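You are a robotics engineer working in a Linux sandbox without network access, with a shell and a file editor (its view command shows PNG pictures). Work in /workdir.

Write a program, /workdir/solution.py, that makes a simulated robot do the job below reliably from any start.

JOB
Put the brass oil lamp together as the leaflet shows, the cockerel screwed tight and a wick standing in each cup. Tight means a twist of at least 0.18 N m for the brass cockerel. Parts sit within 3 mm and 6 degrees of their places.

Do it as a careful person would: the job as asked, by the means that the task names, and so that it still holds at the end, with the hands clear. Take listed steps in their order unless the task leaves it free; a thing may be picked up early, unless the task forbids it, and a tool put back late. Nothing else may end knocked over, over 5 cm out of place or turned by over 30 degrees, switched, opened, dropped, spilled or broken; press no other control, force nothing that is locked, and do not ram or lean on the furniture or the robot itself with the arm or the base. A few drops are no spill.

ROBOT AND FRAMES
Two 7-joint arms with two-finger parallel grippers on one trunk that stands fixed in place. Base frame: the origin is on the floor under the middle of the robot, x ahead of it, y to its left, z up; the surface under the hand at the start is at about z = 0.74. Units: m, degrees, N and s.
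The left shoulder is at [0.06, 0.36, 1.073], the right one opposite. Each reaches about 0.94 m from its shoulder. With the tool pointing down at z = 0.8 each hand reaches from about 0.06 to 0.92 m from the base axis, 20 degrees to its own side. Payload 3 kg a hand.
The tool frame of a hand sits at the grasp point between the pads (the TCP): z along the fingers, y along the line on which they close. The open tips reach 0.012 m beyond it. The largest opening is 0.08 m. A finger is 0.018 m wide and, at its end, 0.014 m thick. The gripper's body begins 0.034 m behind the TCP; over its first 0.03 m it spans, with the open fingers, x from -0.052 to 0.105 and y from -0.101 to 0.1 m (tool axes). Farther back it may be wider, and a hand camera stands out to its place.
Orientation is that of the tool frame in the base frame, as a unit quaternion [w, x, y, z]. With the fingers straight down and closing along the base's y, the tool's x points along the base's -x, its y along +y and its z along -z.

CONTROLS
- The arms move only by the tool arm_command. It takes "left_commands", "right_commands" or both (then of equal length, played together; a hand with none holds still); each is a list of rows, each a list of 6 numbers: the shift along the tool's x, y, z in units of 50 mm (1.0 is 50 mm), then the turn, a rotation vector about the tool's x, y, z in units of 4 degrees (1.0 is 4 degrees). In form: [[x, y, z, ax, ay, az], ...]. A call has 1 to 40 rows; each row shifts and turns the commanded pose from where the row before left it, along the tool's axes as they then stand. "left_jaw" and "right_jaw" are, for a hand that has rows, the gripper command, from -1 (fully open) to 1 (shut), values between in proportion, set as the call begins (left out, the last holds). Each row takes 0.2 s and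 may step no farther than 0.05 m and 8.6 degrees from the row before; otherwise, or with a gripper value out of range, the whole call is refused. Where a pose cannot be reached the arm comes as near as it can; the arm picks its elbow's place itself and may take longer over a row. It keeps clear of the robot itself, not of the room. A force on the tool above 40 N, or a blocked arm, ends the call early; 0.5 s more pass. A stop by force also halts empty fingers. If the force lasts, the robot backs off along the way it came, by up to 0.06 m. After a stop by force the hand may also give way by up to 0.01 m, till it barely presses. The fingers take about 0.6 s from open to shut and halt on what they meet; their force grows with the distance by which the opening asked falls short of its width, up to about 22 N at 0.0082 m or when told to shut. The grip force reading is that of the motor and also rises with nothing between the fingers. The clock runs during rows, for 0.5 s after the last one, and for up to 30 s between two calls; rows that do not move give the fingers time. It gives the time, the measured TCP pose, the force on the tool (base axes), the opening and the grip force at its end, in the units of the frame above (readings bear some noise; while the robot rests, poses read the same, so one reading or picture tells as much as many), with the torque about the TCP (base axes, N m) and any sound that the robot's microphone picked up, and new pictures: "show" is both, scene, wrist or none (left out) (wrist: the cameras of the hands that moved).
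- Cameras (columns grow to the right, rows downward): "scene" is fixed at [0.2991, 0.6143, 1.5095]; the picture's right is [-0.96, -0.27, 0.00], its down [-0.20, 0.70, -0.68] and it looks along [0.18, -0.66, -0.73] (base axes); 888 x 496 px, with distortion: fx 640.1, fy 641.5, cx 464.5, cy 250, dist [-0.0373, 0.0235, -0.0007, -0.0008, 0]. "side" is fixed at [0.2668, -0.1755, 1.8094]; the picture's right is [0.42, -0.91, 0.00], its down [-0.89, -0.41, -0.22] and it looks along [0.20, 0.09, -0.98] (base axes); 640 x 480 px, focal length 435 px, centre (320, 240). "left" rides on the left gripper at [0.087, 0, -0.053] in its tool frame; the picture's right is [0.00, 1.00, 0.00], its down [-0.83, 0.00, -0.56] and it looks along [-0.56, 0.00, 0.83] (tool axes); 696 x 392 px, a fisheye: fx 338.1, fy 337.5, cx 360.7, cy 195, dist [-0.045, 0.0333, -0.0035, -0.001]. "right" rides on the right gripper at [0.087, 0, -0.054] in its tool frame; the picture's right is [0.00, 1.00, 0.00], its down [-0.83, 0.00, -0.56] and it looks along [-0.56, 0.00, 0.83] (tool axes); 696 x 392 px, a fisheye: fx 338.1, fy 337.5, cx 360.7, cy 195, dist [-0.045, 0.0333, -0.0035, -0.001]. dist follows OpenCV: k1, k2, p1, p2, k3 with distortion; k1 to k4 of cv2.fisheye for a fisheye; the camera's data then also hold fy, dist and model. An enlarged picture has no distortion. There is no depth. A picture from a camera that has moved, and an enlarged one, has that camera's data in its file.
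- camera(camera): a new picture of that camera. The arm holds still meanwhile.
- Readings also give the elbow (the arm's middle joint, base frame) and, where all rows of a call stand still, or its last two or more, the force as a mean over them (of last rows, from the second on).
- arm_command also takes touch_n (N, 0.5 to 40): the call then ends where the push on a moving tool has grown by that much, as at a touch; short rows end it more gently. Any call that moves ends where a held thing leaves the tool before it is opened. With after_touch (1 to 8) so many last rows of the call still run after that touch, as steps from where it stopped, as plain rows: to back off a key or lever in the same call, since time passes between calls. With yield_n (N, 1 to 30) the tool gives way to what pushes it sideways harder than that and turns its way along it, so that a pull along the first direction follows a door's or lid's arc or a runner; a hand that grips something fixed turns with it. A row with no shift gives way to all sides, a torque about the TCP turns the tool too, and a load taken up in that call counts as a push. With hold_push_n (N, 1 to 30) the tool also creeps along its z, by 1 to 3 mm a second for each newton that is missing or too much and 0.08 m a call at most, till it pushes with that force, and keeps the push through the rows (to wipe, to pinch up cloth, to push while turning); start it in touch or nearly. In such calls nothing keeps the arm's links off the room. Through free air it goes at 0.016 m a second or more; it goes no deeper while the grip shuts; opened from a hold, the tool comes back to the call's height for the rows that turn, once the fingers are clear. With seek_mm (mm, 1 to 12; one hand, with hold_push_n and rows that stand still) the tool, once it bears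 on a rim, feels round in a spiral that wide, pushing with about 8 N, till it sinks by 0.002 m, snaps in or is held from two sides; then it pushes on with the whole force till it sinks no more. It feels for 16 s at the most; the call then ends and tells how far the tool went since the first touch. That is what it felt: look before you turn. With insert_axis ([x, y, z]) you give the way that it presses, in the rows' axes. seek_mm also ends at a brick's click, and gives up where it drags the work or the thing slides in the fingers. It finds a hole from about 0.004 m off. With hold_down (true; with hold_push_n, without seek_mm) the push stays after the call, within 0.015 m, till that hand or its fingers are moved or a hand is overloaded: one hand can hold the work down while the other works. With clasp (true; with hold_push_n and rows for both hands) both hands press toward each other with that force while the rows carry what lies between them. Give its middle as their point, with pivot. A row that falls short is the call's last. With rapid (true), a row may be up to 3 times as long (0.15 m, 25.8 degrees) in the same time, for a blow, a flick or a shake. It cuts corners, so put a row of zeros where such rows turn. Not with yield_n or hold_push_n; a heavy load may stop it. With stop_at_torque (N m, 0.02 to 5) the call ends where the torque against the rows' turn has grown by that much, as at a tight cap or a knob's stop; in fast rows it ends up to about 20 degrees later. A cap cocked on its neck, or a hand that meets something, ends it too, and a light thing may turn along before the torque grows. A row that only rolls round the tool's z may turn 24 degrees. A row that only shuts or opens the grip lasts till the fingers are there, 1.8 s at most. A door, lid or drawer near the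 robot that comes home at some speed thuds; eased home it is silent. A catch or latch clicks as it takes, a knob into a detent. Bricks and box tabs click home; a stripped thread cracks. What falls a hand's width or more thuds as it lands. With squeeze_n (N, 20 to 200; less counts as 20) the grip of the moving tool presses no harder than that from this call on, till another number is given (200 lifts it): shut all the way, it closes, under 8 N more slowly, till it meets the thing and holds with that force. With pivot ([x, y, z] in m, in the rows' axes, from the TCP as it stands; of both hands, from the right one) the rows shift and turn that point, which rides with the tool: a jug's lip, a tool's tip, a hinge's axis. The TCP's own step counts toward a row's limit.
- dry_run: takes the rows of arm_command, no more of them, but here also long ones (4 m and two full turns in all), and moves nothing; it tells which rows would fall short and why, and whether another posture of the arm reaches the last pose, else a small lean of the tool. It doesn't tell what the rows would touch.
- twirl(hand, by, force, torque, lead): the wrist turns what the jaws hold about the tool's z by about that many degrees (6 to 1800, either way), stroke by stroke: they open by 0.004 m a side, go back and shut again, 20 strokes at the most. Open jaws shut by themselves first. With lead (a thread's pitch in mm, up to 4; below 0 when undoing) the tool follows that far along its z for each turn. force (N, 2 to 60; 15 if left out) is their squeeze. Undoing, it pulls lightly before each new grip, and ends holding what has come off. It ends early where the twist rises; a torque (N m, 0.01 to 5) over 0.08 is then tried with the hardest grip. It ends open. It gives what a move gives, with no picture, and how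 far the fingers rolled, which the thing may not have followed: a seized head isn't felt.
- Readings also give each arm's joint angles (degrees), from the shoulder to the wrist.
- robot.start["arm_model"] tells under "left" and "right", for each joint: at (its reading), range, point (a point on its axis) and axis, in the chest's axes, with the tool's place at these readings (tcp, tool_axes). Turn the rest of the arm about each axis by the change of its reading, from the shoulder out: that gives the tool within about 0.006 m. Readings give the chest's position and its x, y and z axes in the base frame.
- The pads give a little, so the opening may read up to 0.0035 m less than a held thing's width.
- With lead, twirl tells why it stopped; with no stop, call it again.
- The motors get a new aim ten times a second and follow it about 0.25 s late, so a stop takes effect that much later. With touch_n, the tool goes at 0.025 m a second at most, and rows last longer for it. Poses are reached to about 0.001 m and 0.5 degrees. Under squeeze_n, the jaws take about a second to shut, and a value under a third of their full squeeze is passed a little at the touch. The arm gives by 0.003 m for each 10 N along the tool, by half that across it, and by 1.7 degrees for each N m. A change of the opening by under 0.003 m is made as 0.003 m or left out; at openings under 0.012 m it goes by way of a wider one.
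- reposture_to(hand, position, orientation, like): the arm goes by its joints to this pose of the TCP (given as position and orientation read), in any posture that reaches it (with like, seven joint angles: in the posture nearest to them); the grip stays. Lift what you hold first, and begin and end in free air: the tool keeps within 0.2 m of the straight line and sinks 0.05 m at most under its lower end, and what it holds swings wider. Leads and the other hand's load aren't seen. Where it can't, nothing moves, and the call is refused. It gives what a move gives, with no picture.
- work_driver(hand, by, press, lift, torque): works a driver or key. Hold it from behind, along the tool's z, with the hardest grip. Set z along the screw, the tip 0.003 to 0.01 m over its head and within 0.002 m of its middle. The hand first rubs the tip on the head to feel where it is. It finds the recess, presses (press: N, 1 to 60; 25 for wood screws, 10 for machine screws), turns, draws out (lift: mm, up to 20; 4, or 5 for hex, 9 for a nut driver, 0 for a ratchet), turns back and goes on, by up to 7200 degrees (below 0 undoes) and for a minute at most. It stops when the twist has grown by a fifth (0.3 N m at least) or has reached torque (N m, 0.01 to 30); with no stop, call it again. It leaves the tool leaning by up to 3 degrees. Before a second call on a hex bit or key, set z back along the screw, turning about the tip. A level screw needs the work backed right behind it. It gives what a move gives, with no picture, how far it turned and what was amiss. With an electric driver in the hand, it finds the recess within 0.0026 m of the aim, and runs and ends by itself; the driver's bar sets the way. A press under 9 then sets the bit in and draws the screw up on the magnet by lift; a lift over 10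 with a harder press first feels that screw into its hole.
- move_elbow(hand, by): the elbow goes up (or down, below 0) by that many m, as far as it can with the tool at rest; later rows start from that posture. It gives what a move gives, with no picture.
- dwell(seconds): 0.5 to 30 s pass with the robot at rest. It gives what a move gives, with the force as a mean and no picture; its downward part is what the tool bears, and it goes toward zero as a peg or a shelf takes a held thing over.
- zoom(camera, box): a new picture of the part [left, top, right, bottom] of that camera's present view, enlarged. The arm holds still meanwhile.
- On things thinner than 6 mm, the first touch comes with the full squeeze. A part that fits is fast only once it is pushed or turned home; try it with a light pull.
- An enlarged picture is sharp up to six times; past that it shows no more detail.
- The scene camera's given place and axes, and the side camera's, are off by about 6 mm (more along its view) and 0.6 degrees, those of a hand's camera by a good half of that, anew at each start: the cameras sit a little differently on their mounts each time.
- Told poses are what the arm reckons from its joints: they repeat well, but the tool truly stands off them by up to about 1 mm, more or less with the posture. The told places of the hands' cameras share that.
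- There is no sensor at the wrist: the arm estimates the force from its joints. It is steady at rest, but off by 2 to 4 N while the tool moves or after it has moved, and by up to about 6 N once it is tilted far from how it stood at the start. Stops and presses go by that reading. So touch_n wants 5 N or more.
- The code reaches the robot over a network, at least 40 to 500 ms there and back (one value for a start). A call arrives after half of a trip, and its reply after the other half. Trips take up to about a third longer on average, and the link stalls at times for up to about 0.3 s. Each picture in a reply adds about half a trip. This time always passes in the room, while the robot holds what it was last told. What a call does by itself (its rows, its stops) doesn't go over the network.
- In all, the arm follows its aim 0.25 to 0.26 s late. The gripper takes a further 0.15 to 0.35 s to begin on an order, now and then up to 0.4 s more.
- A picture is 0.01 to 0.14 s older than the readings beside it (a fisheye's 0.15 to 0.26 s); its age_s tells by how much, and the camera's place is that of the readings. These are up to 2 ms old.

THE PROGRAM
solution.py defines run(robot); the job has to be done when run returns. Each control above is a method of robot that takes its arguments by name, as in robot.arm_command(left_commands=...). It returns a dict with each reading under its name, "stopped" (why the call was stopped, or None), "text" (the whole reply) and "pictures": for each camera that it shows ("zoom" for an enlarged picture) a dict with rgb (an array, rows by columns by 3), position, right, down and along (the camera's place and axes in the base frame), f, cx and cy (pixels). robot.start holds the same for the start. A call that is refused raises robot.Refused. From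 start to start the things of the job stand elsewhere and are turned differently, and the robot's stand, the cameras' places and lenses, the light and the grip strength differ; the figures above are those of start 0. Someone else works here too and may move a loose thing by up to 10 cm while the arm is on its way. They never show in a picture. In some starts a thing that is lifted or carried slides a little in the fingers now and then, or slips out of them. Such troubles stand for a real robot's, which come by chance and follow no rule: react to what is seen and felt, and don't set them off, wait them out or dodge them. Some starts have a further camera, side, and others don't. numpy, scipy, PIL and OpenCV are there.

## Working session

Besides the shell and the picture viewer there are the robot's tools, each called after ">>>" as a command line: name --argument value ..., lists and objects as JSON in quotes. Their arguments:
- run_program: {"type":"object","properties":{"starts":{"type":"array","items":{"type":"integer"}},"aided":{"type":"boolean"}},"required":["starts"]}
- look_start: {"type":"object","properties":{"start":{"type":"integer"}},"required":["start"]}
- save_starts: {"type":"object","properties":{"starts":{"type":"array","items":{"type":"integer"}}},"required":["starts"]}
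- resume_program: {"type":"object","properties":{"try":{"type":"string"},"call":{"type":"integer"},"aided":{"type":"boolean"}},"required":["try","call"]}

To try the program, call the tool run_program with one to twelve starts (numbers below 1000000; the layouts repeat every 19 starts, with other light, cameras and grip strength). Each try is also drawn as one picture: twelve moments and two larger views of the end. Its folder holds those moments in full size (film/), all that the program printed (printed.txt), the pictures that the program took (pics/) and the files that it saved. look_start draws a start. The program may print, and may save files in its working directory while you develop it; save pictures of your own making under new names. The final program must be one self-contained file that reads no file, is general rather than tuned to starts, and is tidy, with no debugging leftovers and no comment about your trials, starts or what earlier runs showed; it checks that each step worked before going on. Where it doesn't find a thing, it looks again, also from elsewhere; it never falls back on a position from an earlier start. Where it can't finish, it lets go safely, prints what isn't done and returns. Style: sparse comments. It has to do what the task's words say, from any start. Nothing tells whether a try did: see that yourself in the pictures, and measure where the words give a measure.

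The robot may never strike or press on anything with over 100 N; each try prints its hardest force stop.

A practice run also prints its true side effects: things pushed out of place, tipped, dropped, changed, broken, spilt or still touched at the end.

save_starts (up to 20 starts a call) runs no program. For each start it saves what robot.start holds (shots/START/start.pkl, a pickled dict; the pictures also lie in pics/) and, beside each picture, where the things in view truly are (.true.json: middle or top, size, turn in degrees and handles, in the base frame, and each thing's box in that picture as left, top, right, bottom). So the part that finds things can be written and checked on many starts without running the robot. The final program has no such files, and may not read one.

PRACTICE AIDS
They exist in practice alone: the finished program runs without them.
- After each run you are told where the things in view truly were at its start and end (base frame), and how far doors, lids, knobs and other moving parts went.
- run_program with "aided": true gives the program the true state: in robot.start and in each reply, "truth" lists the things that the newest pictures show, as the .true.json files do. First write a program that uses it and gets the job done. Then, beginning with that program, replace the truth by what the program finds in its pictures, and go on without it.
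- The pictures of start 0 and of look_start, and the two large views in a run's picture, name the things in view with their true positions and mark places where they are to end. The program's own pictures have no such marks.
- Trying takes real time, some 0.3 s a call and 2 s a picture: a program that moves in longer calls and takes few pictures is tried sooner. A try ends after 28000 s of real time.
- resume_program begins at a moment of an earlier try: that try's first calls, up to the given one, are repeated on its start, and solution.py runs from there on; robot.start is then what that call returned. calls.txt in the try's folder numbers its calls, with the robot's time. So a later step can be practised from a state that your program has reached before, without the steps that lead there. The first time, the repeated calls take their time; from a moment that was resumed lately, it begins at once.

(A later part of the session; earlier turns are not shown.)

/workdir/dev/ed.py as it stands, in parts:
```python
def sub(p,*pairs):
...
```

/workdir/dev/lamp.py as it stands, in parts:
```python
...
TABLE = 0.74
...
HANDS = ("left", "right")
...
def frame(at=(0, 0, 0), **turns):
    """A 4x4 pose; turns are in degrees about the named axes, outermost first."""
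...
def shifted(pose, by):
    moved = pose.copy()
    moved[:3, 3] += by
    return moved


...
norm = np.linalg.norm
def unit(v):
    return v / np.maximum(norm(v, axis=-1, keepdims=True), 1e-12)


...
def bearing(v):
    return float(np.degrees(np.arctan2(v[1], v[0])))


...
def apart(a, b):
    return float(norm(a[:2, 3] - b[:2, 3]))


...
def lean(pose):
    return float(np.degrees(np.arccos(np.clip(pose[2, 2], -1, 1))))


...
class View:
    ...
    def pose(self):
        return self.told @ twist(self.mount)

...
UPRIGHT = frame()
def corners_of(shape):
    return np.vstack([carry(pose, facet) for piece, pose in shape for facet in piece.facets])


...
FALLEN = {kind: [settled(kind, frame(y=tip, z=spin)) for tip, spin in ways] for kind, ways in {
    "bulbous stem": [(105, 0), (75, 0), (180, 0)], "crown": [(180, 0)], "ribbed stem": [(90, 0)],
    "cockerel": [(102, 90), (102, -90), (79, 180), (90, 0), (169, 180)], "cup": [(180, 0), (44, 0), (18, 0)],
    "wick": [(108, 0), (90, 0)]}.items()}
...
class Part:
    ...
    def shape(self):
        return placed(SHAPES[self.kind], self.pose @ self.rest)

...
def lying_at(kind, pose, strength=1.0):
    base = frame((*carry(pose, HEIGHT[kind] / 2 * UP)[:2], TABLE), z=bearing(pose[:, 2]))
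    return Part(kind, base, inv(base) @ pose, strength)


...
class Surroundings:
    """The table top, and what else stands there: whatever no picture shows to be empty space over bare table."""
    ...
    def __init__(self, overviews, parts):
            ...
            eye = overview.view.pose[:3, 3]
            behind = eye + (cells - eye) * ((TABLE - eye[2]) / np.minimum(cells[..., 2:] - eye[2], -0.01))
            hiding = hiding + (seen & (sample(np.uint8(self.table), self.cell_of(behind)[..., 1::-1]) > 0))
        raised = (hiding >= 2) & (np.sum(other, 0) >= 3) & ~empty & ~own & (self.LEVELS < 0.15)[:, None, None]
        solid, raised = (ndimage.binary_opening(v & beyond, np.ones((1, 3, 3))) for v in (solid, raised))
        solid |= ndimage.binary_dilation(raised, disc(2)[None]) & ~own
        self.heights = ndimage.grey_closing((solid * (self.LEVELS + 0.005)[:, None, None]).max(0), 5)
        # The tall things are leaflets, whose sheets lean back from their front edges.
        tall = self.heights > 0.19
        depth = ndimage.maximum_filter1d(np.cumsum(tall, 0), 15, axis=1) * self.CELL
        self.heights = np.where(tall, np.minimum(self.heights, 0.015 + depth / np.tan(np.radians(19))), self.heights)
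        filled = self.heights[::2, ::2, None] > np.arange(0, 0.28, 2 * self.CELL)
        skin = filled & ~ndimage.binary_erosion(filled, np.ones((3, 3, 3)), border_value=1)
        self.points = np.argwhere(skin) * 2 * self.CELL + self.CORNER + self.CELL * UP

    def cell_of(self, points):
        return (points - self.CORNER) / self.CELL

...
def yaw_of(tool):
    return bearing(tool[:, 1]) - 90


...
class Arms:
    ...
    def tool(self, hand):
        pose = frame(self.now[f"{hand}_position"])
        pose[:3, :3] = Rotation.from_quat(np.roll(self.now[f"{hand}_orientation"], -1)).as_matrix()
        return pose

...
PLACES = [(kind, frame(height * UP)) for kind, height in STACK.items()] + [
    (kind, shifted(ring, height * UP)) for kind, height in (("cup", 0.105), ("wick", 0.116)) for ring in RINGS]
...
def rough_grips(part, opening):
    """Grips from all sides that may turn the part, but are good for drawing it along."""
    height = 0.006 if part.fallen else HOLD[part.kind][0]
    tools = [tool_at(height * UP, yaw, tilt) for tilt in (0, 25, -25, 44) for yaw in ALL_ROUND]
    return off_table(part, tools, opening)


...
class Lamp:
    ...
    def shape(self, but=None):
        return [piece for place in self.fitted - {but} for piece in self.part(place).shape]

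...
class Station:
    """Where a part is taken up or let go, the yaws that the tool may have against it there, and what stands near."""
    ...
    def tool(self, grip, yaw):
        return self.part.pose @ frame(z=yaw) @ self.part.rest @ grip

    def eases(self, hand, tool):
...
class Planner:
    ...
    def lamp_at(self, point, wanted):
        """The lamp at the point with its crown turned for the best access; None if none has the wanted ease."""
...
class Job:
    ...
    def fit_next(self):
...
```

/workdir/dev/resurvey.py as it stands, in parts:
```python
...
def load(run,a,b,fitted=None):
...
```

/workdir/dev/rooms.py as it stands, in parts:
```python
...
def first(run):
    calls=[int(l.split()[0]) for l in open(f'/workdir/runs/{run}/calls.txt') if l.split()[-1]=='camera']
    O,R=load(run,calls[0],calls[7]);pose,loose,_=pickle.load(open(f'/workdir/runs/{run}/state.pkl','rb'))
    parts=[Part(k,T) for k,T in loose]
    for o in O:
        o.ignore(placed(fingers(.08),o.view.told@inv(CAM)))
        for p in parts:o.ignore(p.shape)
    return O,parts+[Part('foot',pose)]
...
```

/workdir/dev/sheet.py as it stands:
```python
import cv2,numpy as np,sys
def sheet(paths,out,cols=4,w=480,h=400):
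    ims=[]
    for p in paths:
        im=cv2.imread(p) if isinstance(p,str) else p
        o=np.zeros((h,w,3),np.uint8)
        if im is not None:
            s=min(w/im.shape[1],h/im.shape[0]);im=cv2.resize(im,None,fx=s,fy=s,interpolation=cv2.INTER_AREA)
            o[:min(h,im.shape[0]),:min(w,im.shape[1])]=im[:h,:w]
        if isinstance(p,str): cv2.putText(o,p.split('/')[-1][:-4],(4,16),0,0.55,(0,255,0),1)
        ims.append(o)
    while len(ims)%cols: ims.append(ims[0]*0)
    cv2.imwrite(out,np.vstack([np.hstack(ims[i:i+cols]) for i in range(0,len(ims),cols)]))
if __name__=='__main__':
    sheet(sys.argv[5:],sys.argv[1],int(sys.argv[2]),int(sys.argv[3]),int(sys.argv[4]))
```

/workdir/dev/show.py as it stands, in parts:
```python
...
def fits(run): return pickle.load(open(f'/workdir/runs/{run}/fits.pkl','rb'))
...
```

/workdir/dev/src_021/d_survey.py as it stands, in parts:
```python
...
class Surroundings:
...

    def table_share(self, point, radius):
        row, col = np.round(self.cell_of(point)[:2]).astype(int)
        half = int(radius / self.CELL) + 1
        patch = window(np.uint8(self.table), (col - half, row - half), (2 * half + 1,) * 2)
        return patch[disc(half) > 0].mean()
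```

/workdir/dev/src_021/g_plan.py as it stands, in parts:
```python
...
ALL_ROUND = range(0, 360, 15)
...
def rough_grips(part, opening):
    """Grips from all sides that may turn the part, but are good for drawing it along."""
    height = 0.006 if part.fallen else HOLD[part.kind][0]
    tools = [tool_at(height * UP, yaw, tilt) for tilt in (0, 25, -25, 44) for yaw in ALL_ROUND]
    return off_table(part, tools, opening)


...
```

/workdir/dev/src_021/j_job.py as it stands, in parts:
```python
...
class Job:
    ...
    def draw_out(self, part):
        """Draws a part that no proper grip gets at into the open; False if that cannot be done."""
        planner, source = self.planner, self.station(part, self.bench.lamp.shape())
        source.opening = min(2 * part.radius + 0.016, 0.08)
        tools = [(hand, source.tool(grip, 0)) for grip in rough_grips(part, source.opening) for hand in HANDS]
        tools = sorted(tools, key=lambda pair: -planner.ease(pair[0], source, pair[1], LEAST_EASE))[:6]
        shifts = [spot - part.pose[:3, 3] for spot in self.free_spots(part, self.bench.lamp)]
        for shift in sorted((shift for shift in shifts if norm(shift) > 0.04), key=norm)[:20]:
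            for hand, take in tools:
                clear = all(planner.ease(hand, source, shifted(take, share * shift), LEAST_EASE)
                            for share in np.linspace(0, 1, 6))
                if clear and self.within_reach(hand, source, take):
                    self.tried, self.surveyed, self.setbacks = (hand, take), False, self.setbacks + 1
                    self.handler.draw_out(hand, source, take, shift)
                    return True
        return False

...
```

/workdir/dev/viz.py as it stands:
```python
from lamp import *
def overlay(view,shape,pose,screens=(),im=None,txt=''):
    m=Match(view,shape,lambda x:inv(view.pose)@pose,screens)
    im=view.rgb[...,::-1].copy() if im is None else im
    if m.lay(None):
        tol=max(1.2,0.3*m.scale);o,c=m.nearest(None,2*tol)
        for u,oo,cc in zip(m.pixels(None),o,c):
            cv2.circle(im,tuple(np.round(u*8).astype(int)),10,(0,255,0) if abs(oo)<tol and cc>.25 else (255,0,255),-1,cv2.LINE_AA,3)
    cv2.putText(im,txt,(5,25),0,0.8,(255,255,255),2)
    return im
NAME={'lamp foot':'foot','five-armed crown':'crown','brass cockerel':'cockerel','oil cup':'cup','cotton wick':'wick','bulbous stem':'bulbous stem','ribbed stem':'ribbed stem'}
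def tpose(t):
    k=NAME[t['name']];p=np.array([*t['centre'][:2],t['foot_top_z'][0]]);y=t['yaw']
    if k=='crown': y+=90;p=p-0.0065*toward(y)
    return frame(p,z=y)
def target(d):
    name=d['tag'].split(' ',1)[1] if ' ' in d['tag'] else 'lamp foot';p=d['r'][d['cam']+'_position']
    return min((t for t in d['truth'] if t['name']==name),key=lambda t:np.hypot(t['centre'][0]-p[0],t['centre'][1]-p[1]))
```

View /workdir/runs/026_start139/film.png

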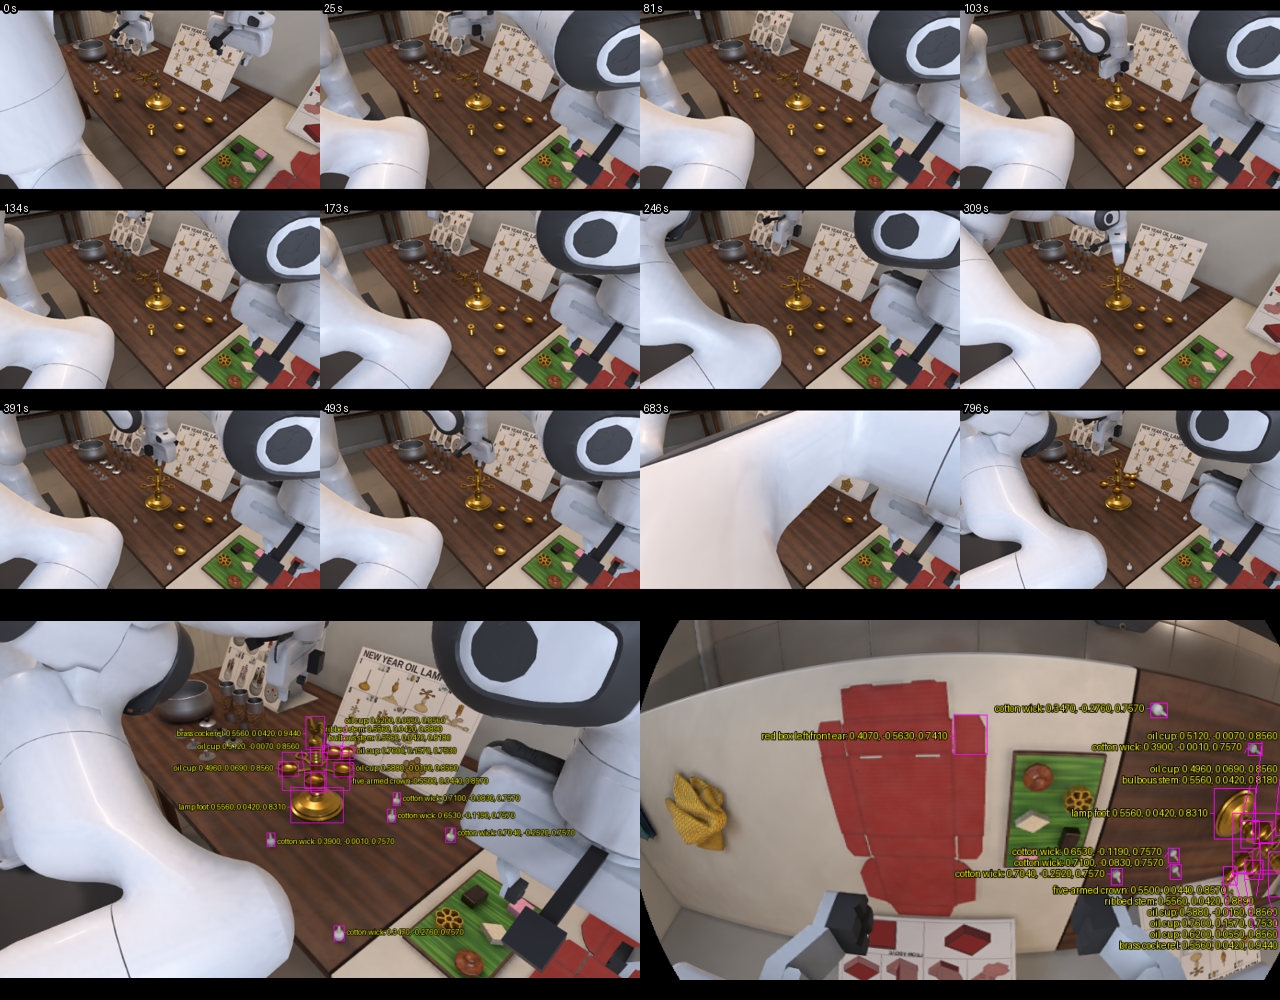

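```bash
cd /workdir/dev && export OMP_NUM_THREADS=1 && python3 show.py 026_start139 333 && cat > t139.py <<'E'
from show import *
import pickle
lp,loose,room=pickle.load(open('/workdir/runs/026_start139/state.pkl','rb'))
R=Surroundings.__new__(Surroundings);vars(R).update(room)
F=max([F for F in fits('026_start139') if F[0]==333],key=lambda F:F[2])
own=F[3]@F[7][0][1]
part=lying_at('cup',own) 
print(part.pose[:3,3].round(3),'heading',round(bearing(part.pose[:,0])),'lean',lean(part.rest))
i,j=np.round(R.cell_of(part.pose[:3,3])[:2]).astype(int)
print('rows x from',.1+.005*(i-6),'cols y from',-.75+.005*(j-12))
for r in range(i-6,i+16): print('%.3f'%(.1+.005*r),' '.join('%2d'%(100*h) if h else ' .' for h in R.heights[r,j-12:j+13]))
P=Planner();P.room=R
lamp=Lamp(frame((.556,.043,TABLE),z=12));lamp.fitted=set(range(10))-{6}
S=Station(part,R,lamp.shape());S.opening=min(2*part.radius+.016,.08)
G=rough_grips(part,S.opening);print(len(G),'rough grips')
rows=[]
for g in G:
    for h in HANDS:
        T=S.tool(g,0);e=np.array(list(S.eases(h,T))).reshape(4,5)
        rows.append((e.min(),np.sort(e.min(0))[1],h,round(yaw_of(T)),round(np.degrees(np.arcsin(T[2,0]))),e.min(0).round(2),e[0].round(2)))
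for r in sorted(rows,key=lambda r:(-r[0],-r[1]))[:8]: print(r[2:])
E
python3 t139.py
```

```text
[0.76  0.157 0.74 ] heading 178 lean 17.999999999999986
rows x from 0.73 cols y from 0.09499999999999997
0.730  .  .  .  .  .  .  .  .  .  .  .  .  .  .  .  .  .  .  .  .  .  .  .  .  .
0.735  .  .  .  .  .  .  .  .  .  .  .  .  .  .  .  .  .  .  .  .  .  .  .  .  .
0.740  .  .  .  .  .  .  .  .  .  .  .  .  .  .  .  .  .  .  .  .  .  .  .  .  .
0.745  .  .  .  .  .  .  .  .  .  .  .  .  .  .  .  .  .  .  .  .  .  .  .  .  .
0.750  .  .  .  .  .  .  .  .  .  .  .  .  .  .  .  .  .  .  .  .  .  .  .  .  .
0.755  .  .  .  .  .  .  .  .  .  .  .  .  .  .  .  .  .  .  .  .  .  .  .  .  .
0.760  .  .  .  .  .  .  .  .  .  .  .  .  .  .  .  .  .  .  .  .  .  .  .  .  .
0.765  .  .  .  .  .  .  .  .  .  .  .  .  .  .  .  .  .  .  .  .  .  .  .  .  .
0.770  .  .  .  .  .  .  .  .  .  .  .  .  .  .  .  .  .  .  .  .  .  . 10 10 10
0.775  .  .  2  2  2  2  2  2  2  2  2  2  2  2  2  2  2 17 17 15 15 14 13 12 11
0.780  4  4  4  4  4  4  4  4  4  4  4  4  4  4  4  4  4  4 17 17 15 15 14 13 12
0.785  5  5  5  5  5  5  5  5  5  5  5  5  5  5  5  5  5  5  5 17 17 15 15 14 13
0.790  7  7  7  7  7  7  7  7  7  7  7  7  7  7  7  7  7  7  7  7 17 17 15 15 14
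0.795  8  8  8  8  8  8  8  8  8  8  8  8  8  8  8  8  8  8  8  8  8 17 17 15 15
0.800 10 10 10 10 10 10 10 10 10 10 10 10 10 10 10 10 10 10 10 10 10 10 17 17 15
0.805 11 11 11 11 11 11 11 11 11 11 11 11 11 11 11 11 11 11 11 11 11 11 11 17 17
0.810 13 13 13 13 13 13 13 13 13 13 13 13 13 13 13 13 13 13 13 13 13 13 13 17 17
0.815 14 14 14 14 14 14 14 14 14 14 14 14 14 14 14 14 14 14 14 14 14 14 14 14 13
0.820 16 16 16 16 16 16 16 16 16 16 16 16 16 16 16 16 16 16 16 16 16 16 16 16 14
0.825 17 17 17 17 17 17 17 17 17 17 17 17 17 17 17 17 17 17 17 17 17 17 17 17 16
0.830 18 18 18 18 18 18 18 18 18 18 18 18 18 18 18 18 18 18 18 18 18 18 18 18 17
0.835 20 20 20 20 20 20 20 20 20 20 20 20 20 20 20 20 20 20 20 20 20 20 20 20 18
96 rough grips
('left', -47, -25, array([1.48, 3.88, 1.  , 0.  , 0.79]), array([1.48, 3.88, 1.  , 0.  , 0.79]))
('left', -32, -25, array([1.33, 4.11, 1.  , 0.  , 0.58]), array([1.33, 4.11, 1.  , 0.  , 0.58]))
('left', -242, 44, array([0.52, 3.94, 1.  , 0.  , 1.59]), array([0.76, 3.94, 1.  , 0.  , 1.76]))
('left', -62, -25, array([1.68, 3.52, 1.  , 0.  , 0.49]), array([1.68, 3.52, 1.  , 0.  , 0.49]))
('left', -257, 44, array([0.73, 3.24, 1.  , 0.  , 0.49]), array([0.92, 3.24, 1.  , 0.  , 0.93]))
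('left', -227, 44, array([0.23, 4.32, 1.  , 0.  , 1.17]), array([0.54, 4.32, 1.  , 0.  , 1.17]))
('left', -77, -25, array([1.91, 3.02, 1.  , 0.  , 0.19]), array([1.91, 3.02, 1.  , 0.  , 0.19]))
('left', -257, 25, array([0.36, 3.02, 1.  , 0.  , 0.19]), array([0.47, 3.02, 1.  , 0.  , 0.19]))
```

View /workdir/dev/a.jpg

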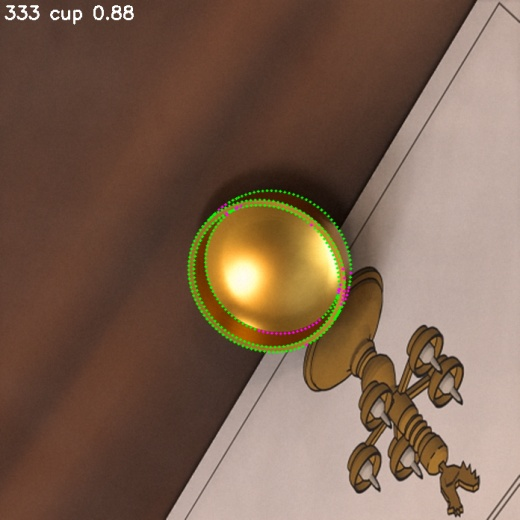

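```bash
cd /workdir/dev && cat rooms.py | head -40; cat > hm.py <<'E'
from show import *
ims=[]
for run in sys.argv[1:]:
    lp,loose,room=pickle.load(open(f'/workdir/runs/{run}/state.pkl','rb'))
    H=room['heights'][90:200,50:290][::-1,::-1]
    im=cv2.applyColorMap(np.uint8(H/.28*255),cv2.COLORMAP_TURBO);im[(H==0)]=60;im[(H==0)&room['table'][90:200,50:290][::-1,::-1]]=0
    im=cv2.resize(im,None,fx=2.5,fy=2.5,interpolation=cv2.INTER_NEAREST);cv2.putText(im,run,(5,265),0,.5,(255,255,255));ims.append(im)
cv2.imwrite('a.jpg',np.vstack([np.hstack(ims[i:i+2]) for i in range(0,len(ims),2)]))
E
python3 hm.py 026_start139 026_start132 026_start133 026_start135 026_start137 026_start142
```

```text
from resurvey import *
import lamp
CAM=frame((.087,0,-.053));CAM[:3,:3]=np.array([[0,1,0],[-.83,0,-.56],[-.56,0,.83]]).T
def first(run):
    calls=[int(l.split()[0]) for l in open(f'/workdir/runs/{run}/calls.txt') if l.split()[-1]=='camera']
    O,R=load(run,calls[0],calls[7]);pose,loose,_=pickle.load(open(f'/workdir/runs/{run}/state.pkl','rb'))
    parts=[Part(k,T) for k,T in loose]
    for o in O:
        o.ignore(placed(fingers(.08),o.view.told@inv(CAM)))
        for p in parts:o.ignore(p.shape)
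    return O,parts+[Part('foot',pose)]
def tile(run):
    O,parts=first(run);H=Surroundings(O,parts).heights[20:180,60:300]
    im=cv2.applyColorMap(np.uint8(np.clip(H[::-1,::-1]/.28,0,1)**.6*255),cv2.COLORMAP_JET)
    cv2.putText(im,f'{run[1:3]}_{run[9:]}',(2,155),0,.45,(255,255,255),1);im[:1]=255;im[:,:1]=255;return im
if __name__=='__main__':
    from multiprocessing import Pool
    runs=[f.split('/')[-2] for f in sorted(glob.glob('/workdir/runs/01[3-5]_start*/state.pkl'))]
    with Pool(2) as P: ims=P.map(tile,runs)
    cv2.imwrite('/workdir/dev/a.jpg',np.vstack([np.hstack(ims[i:i+6]) for i in range(0,36,6)]))
```

View /workdir/dev/a.jpg

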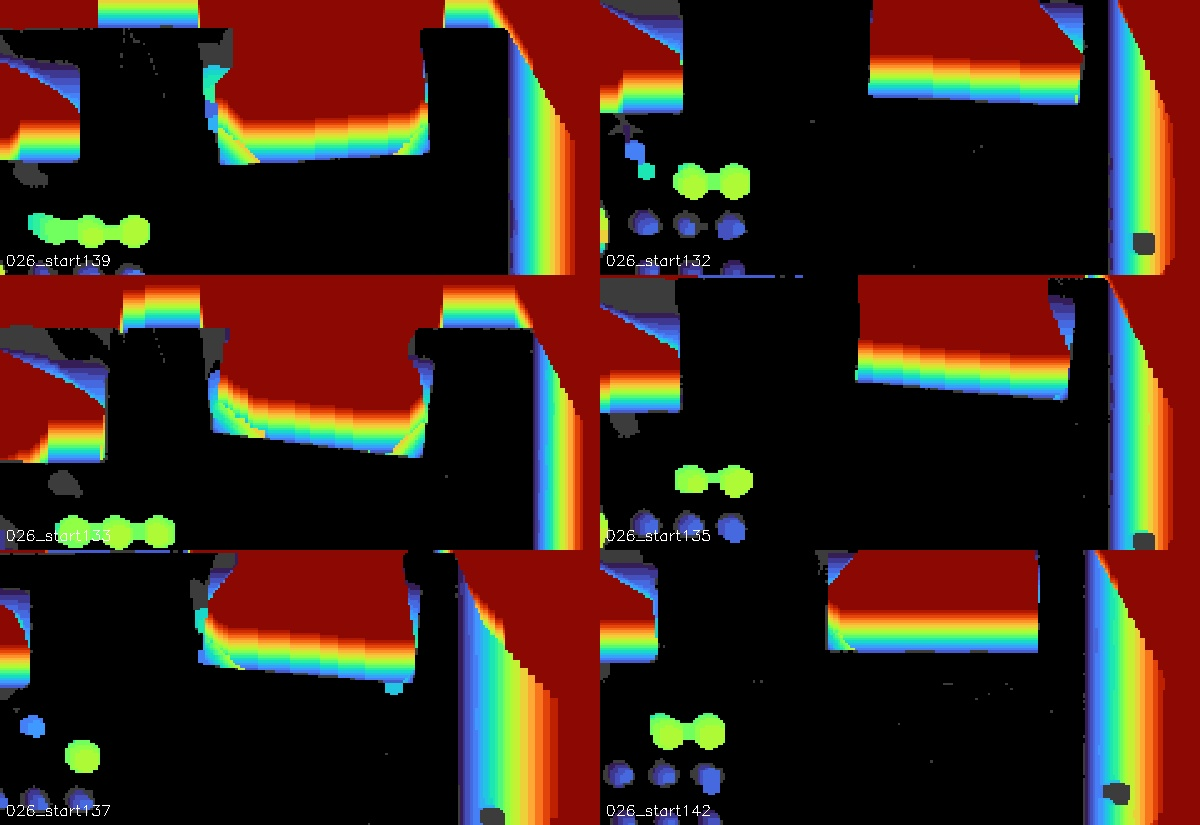

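```bash
cd /workdir && export OMP_NUM_THREADS=1 && cp dev/lamp.py dev/lamp_old.py && python3 - <<'E'
import sys; sys.path.insert(0,'dev')
from ed import sub
sub('src/d_survey.py',("        tall = self.heights > 0.19\n","        tall = ndimage.binary_dilation(self.heights > 0.19, iterations=10, mask=self.heights > 0.06)\n"))
E
sh dev/build.sh && cd dev && cat > rooms2.py <<'E'
from rooms import *
import lamp_old
def tile(run):
    O,parts=first(run);N=Surroundings(O,parts);H0=lamp_old.Surroundings(O,parts).heights
    pickle.dump(vars(N),open(f'/tmp/room_{run}.pkl','wb'))
    H,H0=N.heights[60:180,50:290][::-1,::-1],H0[60:180,50:290][::-1,::-1]
    im=np.dstack([np.uint8(np.clip(H0/.28,0,1)**.6*200)]*3);d=H0-H
    im[d>.015]=(0,140,255);im[d>.05]=(0,0,255);im[d<-.015]=(255,100,0)
    cv2.putText(im,f'{run[1:3]}_{run[9:]}',(2,115),0,.4,(0,255,0),1);im[:1]=255;im[:,:1]=255;return im
if __name__=='__main__':
    from multiprocessing import Pool
    runs=[f.split('/')[-2] for f in sorted(glob.glob('/workdir/runs/02[36]_start*/state.pkl')+glob.glob('/workdir/runs/01[68]_start*/state.pkl'))]
    with Pool(2) as P: ims=P.map(tile,runs)
    print(len(ims));cv2.imwrite('/workdir/dev/a.jpg',np.vstack([np.hstack(ims[i:i+6]) for i in range(0,48,6)]))
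E
time python3 rooms2.py
```

```text
48
real	1m18.781s
user	2m29.080s
sys	0m4.176s
```

View /workdir/dev/a.jpg

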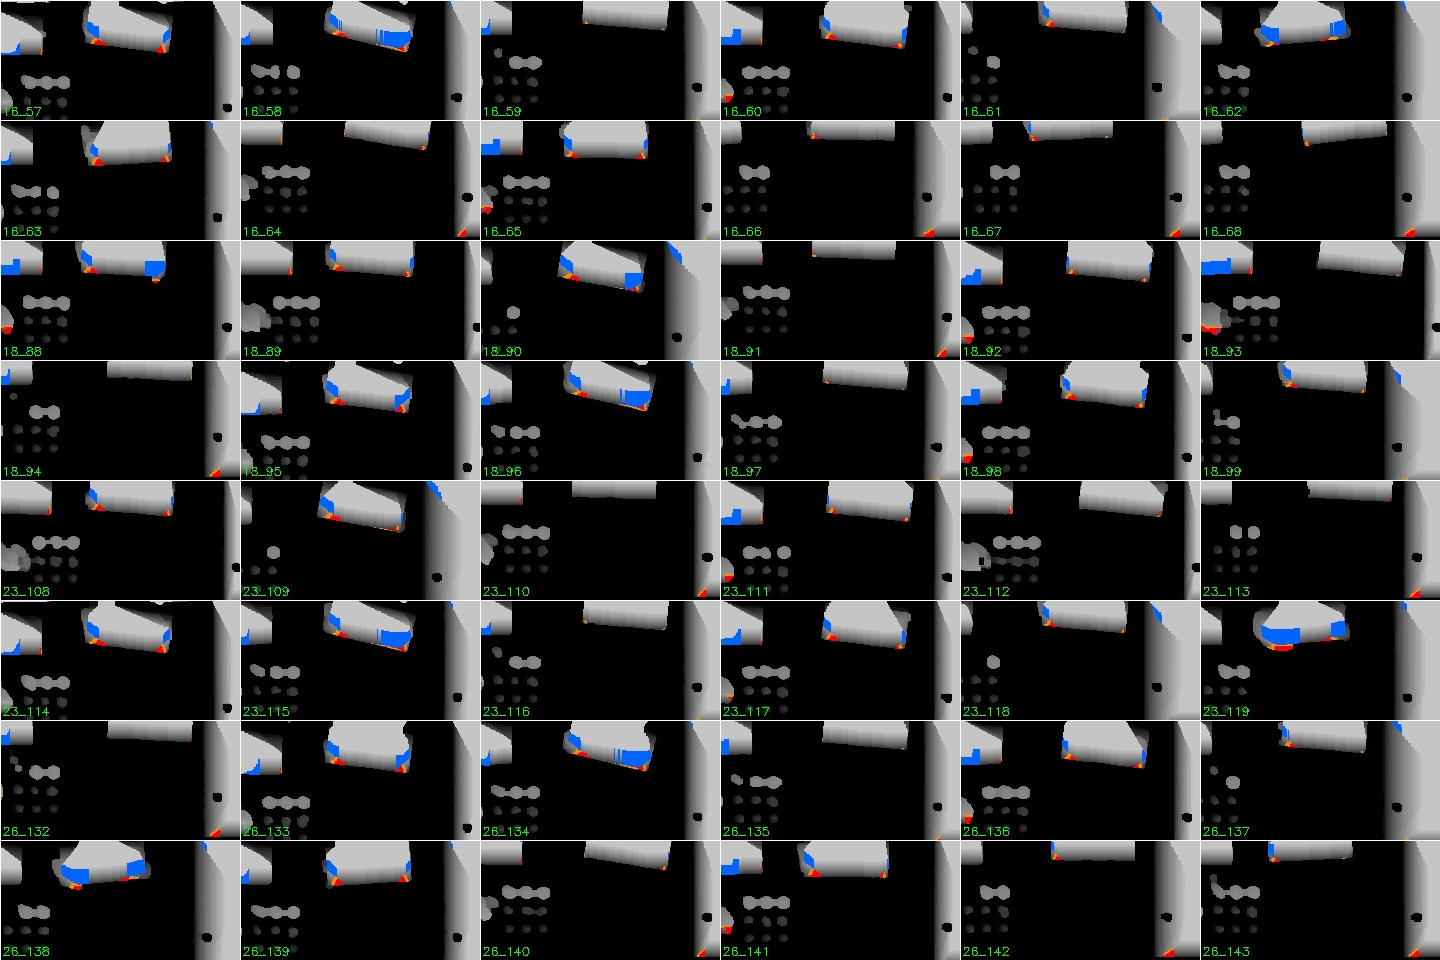

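```bash
cd /workdir/dev; cat mockfall.py mkworld.py; cat mock.py | cut -c1-220 | head -70
```

```text
import sys; sys.path.insert(0,'/workdir/dev')
from mock import *
class Stop(Exception): pass
def trial(a):
    s,seed,kind=a; rng=np.random.default_rng(seed); first=[p for p,(k,_) in enumerate(PLACES) if k==kind][0]; k=first+(rng.integers(5) if kind in('cup','wick') else 0); st={}
    def tweak(job):
        b=job.bench
        if 'at' in st and len(b.lamp.fitted)>k and not any(p.fallen for p in b.loose): b.lamp.fitted=set(range(15)); return
        if len(b.lamp.fitted)==k and 'at' not in st:
            p=[q for q in b.loose if q.kind==kind][0]; p.rest=FALLEN[kind][rng.integers(len(FALLEN[kind]))]
            for _ in range(200):
                T=frame(p.pose[:3,3]+[*rng.uniform(-.05,.05,2),0],z=rng.uniform(0,360))
                if all(apart(T,q.pose)>p.radius+q.radius for q in b.loose+[b.lamp.part(0)] if q is not p) and job.planner.clearance(T[:3,3],T[:3,3])>.03: break
            p.pose=T; st['at']=f"{kind[:4]} {T[:2,3].round(2)} h{bearing(T[:,0]):.0f} l{lean(p.rest):.0f}"
    d,line=play(s,tweak=tweak)
    import re
    return f"{st.get('at')}: {' '.join(line.split()[:3])} "+' '.join(re.findall(r'\[[a-z][^\]]*>[^\]]*\]|SETBACK [a-z ]*',line))
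if __name__=='__main__':
    from multiprocessing import Pool
    L=sorted(int(f.split('/')[-1][:-4]) for f in glob.glob('/workdir/dev/worlds/*.pkl'))
    kinds=sys.argv[2:] or ['bulbous stem','ribbed stem','cockerel','cup','wick']; seed=int(sys.argv[1])
    with Pool(2) as P:
        for line in P.imap(trial,[(L[(seed*7+i*5+j)%len(L)],seed*100+i*10+j,k) for i,k in enumerate(kinds) for j in range(5)]): print(line,flush=True)
from tsurv import *
Wd={}
for s in S:
    O,T=overviews(s);F=[p for p in find(O) if p.strength>.68]
    for o in O:
        for p in F:o.ignore(p.shape)
    Wd[s]=(F,Surroundings(O,F))
pickle.dump(Wd,open('worlds.pkl','wb'))
"""mock.py layouts... [-v] [-fall kind] [-move] : the planner alone"""
import sys,pickle,time,glob
sys.path.insert(0,'/workdir/dev')
from lamp import *
class R: start={}; Refused=KeyError
class Moved(Exception): pass
def play(s,v=False,tweak=None,mover=None):
    job=Job(R); b=job.bench; b.lamp.pose,b.loose,job.planner.room=pickle.load(open(f'/workdir/dev/worlds/{s}.pkl','rb'))
    out=[];H=job.handler; cur={}
    job.arms.make_way=lambda h:None; job.arms.reaches=lambda *a:True; b.take_stock=lambda:None; H.withdraw=lambda:None; job.inspect=lambda:True
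    def take(w):
        cur['n']=cur.get('n',0)+1
        if mover and mover(job,w.source.part,cur['n'],out): raise Moved()
        b.loose.remove(w.source.part); cur['w']=w; return True
    def least(w): return min(job.planner.ease(w.hand,w.source,w.take),job.planner.ease(w.hand,w.goal,w.leave))
    def stand(h,leave):
        w=cur['w'];p=w.source.part;T=leave@inv(w.take)@p.pose@p.rest;l=lean(T)
        if l<RIGHTS_ITSELF: q=Part(p.kind,frame((*T[:2,3],TABLE),z=bearing(T[:,0])))
        else: q=Part(p.kind,frame(w.goal.part.pose[:3,3],z=bearing(T[:,2])),p.rest if abs(l-lean(p.rest))<5 else (UPRIGHT if p.kind=='cup' else FALLEN[p.kind][0]))
        b.loose.append(q); out.append(f"[{p.kind[:3]}{h[0]}{least(w):.1f}{' %.0f>%.0f'%(lean(p.rest),l) if p.fallen else ''}]")
    def fit(h,goal,leave):
        w=cur['w']; b.lamp.fitted.add(goal.place); b.lamp.tight=True; out.append(f"{w.source.part.kind[:2]}{h[0]}{least(w):.1f}"[:7].replace('0.','.').replace('1.0',''))
        if tweak: tweak(job)
    def move_foot(h,take,spot): out.append(f"<foot {b.lamp.pose[:2,3].round(2)}>{spot[:2].round(2)}>"); b.lamp.pose[:3,3]=spot
    def draw_out(h,src,take,shift):
        p=src.part;p.pose[:3,3]+=shift;out.append(f"[draw>{p.kind[:3]}{h[0]} {norm(shift)*100:.0f}cm {job.planner.ease(h,src,take):.1f}]")
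    H.take,H.stand,H.fit,H.move_foot,H.draw_out=take,stand,fit,move_foot,draw_out
    if tweak: tweak(job)
    t=time.time(); done=False
    for k in range(45):
        try:
            done=job.advance()
            if done: break
        except Moved: job.surveyed=False
        except Setback as e: out.append(f'SETBACK {e} '+' '.join(f'{p.kind[:3]}{p.pose[:2,3].round(2)}' for p in b.loose[:4])); break
    return done,f"{s} {'ok' if done else 'FAIL'} {time.time()-t:.0f}s @{b.lamp.pose[:2,3].round(2)} "+' '.join(out)
if __name__=='__main__':
    L=[int(a) for a in sys.argv[1:] if a.isdigit()] or sorted(int(f.split('/')[-1][:-4]) for f in glob.glob('/workdir/dev/worlds/*.pkl'))
    from multiprocessing import Pool
    with Pool(2) as P:
        for d,line in P.imap(play,L): print(line,flush=True)
```

```bash
cd /workdir/dev && export OMP_NUM_THREADS=1 && cat > edge.py <<'E'
"""parts that came to rest against the leaflet: is there a first move?"""
import sys,re,collections; sys.path.insert(0,'/workdir/dev')
from mock import *
import lamp as L
CASES=[('cup',UPRIGHT),('cup',FALLEN['cup'][2]),('cup',FALLEN['cup'][0]),('wick',FALLEN['wick'][0]),('wick',UPRIGHT),('ribbed stem',FALLEN['ribbed stem'][0]),('bulbous stem',FALLEN['bulbous stem'][0]),('cockerel',FALLEN['cockerel'][0])]
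def room(run,new):
    R_=Surroundings.__new__(Surroundings);vars(R_).update(pickle.load(open(f'/tmp/room_{run}.pkl','rb')) if new else pickle.load(open(f'/workdir/runs/{run}/state.pkl','rb'))[2]);return R_
def setup(run,ci,new,seed=0):
    kind,rest=CASES[ci];rng=np.random.default_rng(ci*1000+int(run[9:])+seed*77777)
    m=re.search(r'take ribbed.*place 3 \((\S+) (\S+) ',open(f'/workdir/runs/{run}/log.txt').read());at=np.array([float(m[1]),float(m[2]),TABLE])
    Rm=room(run,0);H=Rm.heights;row=int((at[0]-.1)/.005)
    cols=[j for j in range(90,215) if (H[row:190,j]>.25).any() and H[row,j]==0 and np.argmax(H[row:,j]>0)+row<165 and H[row+np.argmax(H[row:,j]>0)+8,j]>.07]
    if len(cols)<30: return None
    front=np.array([row+np.argmax(H[row:,j]>0) for j in cols])*.005+.1;ys=np.array(cols)*.005-.75
    k,c=np.polyfit(ys,front,1);ok=abs(front-k*ys-c)<.012;k,c=np.polyfit(ys[ok],front[ok],1);y=rng.uniform(ys[ok].min()+.01,ys[ok].max()-.01)
    p=Part(kind,frame((0,y,TABLE),z=rng.uniform(0,360) if ci!=1 else rng.uniform(130,230)),rest);P=corners_of(p.shape)
    p.pose[0,3]=np.min(k*P[:,1]+c+(P[:,2]-TABLE)*.34-P[:,0])
    if apart(p.pose,frame(at))<.066+p.radius: return None
    job=Job(R);b=job.bench;job.planner.room=room(run,new);b.loose=[p]
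    b.lamp=job.planner.lamp_at(at,.05) or Lamp(frame(at))
    b.lamp.fitted=set(range([q for q,(kk,_) in enumerate(PLACES) if kk==kind][0]+(2 if kind in('cup','wick') else 0)))
    job.arms.make_way=lambda h:None;job.arms.reaches=lambda *a:True
    return job,p
def trial(a):
    s=setup(*a)
    if not s: return None
    job,p=s;out=[];job.follow=lambda w:out.append('way');job.handler.draw_out=lambda *x:out.append('draw')
    try: job.fit_next()
    except Setback: out.append('none')
    return a,out[0],apart(p.pose,job.bench.lamp.pose),p.pose[:2,3].round(2)
if __name__=='__main__':
    from multiprocessing import Pool
    runs=[f.split('/')[-2] for f in sorted(glob.glob('/workdir/runs/02[36]_start*/state.pkl'))]
    for new in map(int,sys.argv[1]):
        D=collections.defaultdict(list)
        with Pool(2) as P:
            for r in P.imap(trial,[(run,ci,new) for run in runs for ci in map(int,sys.argv[2] if len(sys.argv)>2 else range(8))]):
                if r: D[r[0][1]].append(r)
        for ci,rs in D.items(): print(new,CASES[ci][0],round(lean(CASES[ci][1])),dict(collections.Counter(r[1] for r in rs)),*[f"{r[0][0][9:]}:{r[2]:.2f}" for r in rs if r[1]=='none'],flush=True)
E
time timeout 560 python3 edge.py 01
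```

```text
0 cup 0 {'none': 18, 'way': 6} 108:0.25 109:0.21 110:0.30 114:0.28 115:0.24 116:0.27 117:0.38 118:0.19 119:0.23 133:0.35 134:0.30 135:0.19 136:0.34 137:0.17 138:0.21 139:0.21 140:0.24 143:0.29
0 cup 18 {'none': 23, 'draw': 1} 108:0.19 109:0.22 110:0.32 111:0.32 112:0.25 113:0.26 114:0.21 115:0.20 116:0.21 117:0.34 118:0.15 119:0.21 132:0.37 133:0.22 134:0.20 135:0.19 136:0.41 137:0.21 138:0.21 139:0.22 140:0.30 141:0.12 143:0.36
0 cup 180 {'none': 17, 'way': 7} 108:0.18 110:0.32 111:0.29 114:0.29 115:0.19 116:0.18 118:0.16 132:0.24 133:0.21 134:0.23 135:0.19 136:0.32 137:0.14 138:0.21 139:0.24 140:0.25 141:0.12
0 wick 108 {'none': 24} 108:0.22 109:0.21 110:0.31 111:0.31 112:0.25 113:0.37 114:0.23 115:0.19 116:0.27 117:0.34 118:0.18 119:0.23 132:0.28 133:0.23 134:0.22 135:0.18 136:0.38 137:0.16 138:0.22 139:0.23 140:0.27 141:0.16 142:0.23 143:0.31
0 wick 0 {'none': 24} 108:0.20 109:0.24 110:0.30 111:0.31 112:0.25 113:0.39 114:0.34 115:0.27 116:0.20 117:0.33 118:0.26 119:0.22 132:0.26 133:0.22 134:0.23 135:0.27 136:0.37 137:0.17 138:0.23 139:0.23 140:0.26 141:0.12 142:0.23 143:0.34
0 ribbed stem 90 {'none': 20, 'draw': 4} 108:0.21 109:0.25 110:0.31 114:0.22 115:0.29 116:0.18 117:0.35 118:0.15 119:0.20 133:0.21 134:0.23 135:0.21 136:0.34 137:0.14 138:0.21 139:0.22 140:0.26 141:0.12 142:0.23 143:0.38
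0 bulbous stem 105 {'way': 4, 'none': 15, 'draw': 5} 109:0.21 110:0.29 115:0.28 116:0.19 118:0.17 119:0.20 134:0.19 135:0.20 136:0.33 137:0.12 139:0.21 140:0.28 141:0.18 142:0.22 143:0.29
0 cockerel 102 {'none': 19, 'way': 3, 'draw': 2} 108:0.17 110:0.30 112:0.25 114:0.19 115:0.18 116:0.18 117:0.31 118:0.12 119:0.20 132:0.23 133:0.20 134:0.18 135:0.17 137:0.12 138:0.21 139:0.21 140:0.24 141:0.12 142:0.22
real	9m20.014s
user	15m51.647s
sys	0m8.988s
```

```bash
cd /workdir && export OMP_NUM_THREADS=1 && python3 -c "
import json,glob
N=set()
for f in glob.glob('shots/*/pics/*.true.json'):
    d=json.load(open(f)); d=d if isinstance(d,list) else d.get('things',d)
    N|={t['name'] for t in d}
print(sorted(N))" | cut -c1-900
python3 - <<'E'
import sys; sys.path.insert(0,'dev')
from ed import sub
sub('src/d_survey.py',("    def table_share(self",'''    def way_out(self, point):
        """The level direction away from what stands close by the point; zero in the open."""
        cells = np.argwhere(self.heights > 0) - self.cell_of(point)[:2]
        return unit(np.r_[-cells[norm(cells, axis=1) < 0.06 / self.CELL].sum(0), 0])

    def table_share(self'''))
sub('src/g_plan.py',("for tilt in (0, 25, -25, 44) for yaw in ALL_ROUND]","for tilt in (0, 25, -20, -31, 46) for yaw in range(0, 360, 5)]"))
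sub('src/j_job.py',(("        source.opening = min(2 * part.radius","        tools = sorted(tools"),'''        source.opening, out = min(2 * part.radius + 0.016, 0.08), planner.room.way_out(part.pose[:3, 3])
        # The map errs on the safe side, and the last stretch is gone by touch.
        source.fixed = source.fixed - 0.007 * out
        tools = [(hand, shifted(source.tool(grip, 0), 0.003 * out))
                 for grip in rough_grips(part, source.opening) for hand in HANDS]
'''))
E
sh dev/build.sh; cd dev; python3 - <<'E'
import re
s=open('edge.py').read()
s=s.replace("b.lamp=job.planner.lamp_at(at,.05) or Lamp(frame(at))","b.lamp=Lamp(frame(at,z=rng.uniform(0,72)))")
s=s.replace("    try: job.fit_next()\n    except Setback: out.append('none')","    if not job.draw_out(p): out.append('none')")
open('edge.py','w').write(s)
E
time timeout 560 python3 edge.py 1
```

```text
['biscuit', 'brass cockerel', 'bulbous stem', 'cotton wick', 'five-armed crown', 'fudge', 'lamp foot', 'oil cup', 'pittu tube', 'ribbed stem', 'sieve disc']
1 cup 0 {'none': 12, 'draw': 12} 108:0.25 109:0.21 110:0.30 115:0.24 118:0.19 119:0.23 135:0.19 137:0.17 138:0.21 139:0.21 140:0.24 143:0.29
1 cup 18 {'none': 16, 'draw': 8} 108:0.19 109:0.22 110:0.32 112:0.25 113:0.26 114:0.21 115:0.20 116:0.21 118:0.15 119:0.21 133:0.22 134:0.20 135:0.19 138:0.21 139:0.22 141:0.12
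1 cup 180 {'none': 14, 'draw': 10} 108:0.18 110:0.32 111:0.29 115:0.19 116:0.18 118:0.16 132:0.24 133:0.21 134:0.23 135:0.19 137:0.14 138:0.21 139:0.24 141:0.12
1 wick 108 {'none': 18, 'draw': 6} 108:0.22 109:0.21 110:0.31 112:0.25 114:0.23 115:0.19 118:0.18 119:0.23 133:0.23 134:0.22 135:0.18 137:0.16 138:0.22 139:0.23 140:0.27 141:0.16 142:0.23 143:0.31
1 wick 0 {'none': 15, 'draw': 9} 108:0.20 109:0.24 110:0.30 112:0.25 113:0.39 116:0.20 119:0.22 132:0.26 133:0.22 137:0.17 138:0.23 139:0.23 140:0.26 141:0.12 142:0.23
1 ribbed stem 90 {'draw': 12, 'none': 12} 110:0.31 114:0.22 116:0.18 118:0.15 119:0.20 133:0.21 134:0.23 137:0.14 138:0.21 140:0.26 141:0.12 142:0.23
1 bulbous stem 105 {'draw': 15, 'none': 9} 109:0.21 110:0.29 116:0.19 119:0.20 133:0.20 134:0.19 137:0.12 141:0.18 142:0.22
1 cockerel 102 {'none': 15, 'draw': 9} 108:0.17 110:0.30 114:0.19 116:0.18 118:0.12 119:0.20 132:0.23 133:0.20 134:0.18 135:0.17 137:0.12 138:0.21 140:0.24 141:0.12 142:0.22
real	0m52.577s
user	1m42.105s
sys	0m1.283s
```

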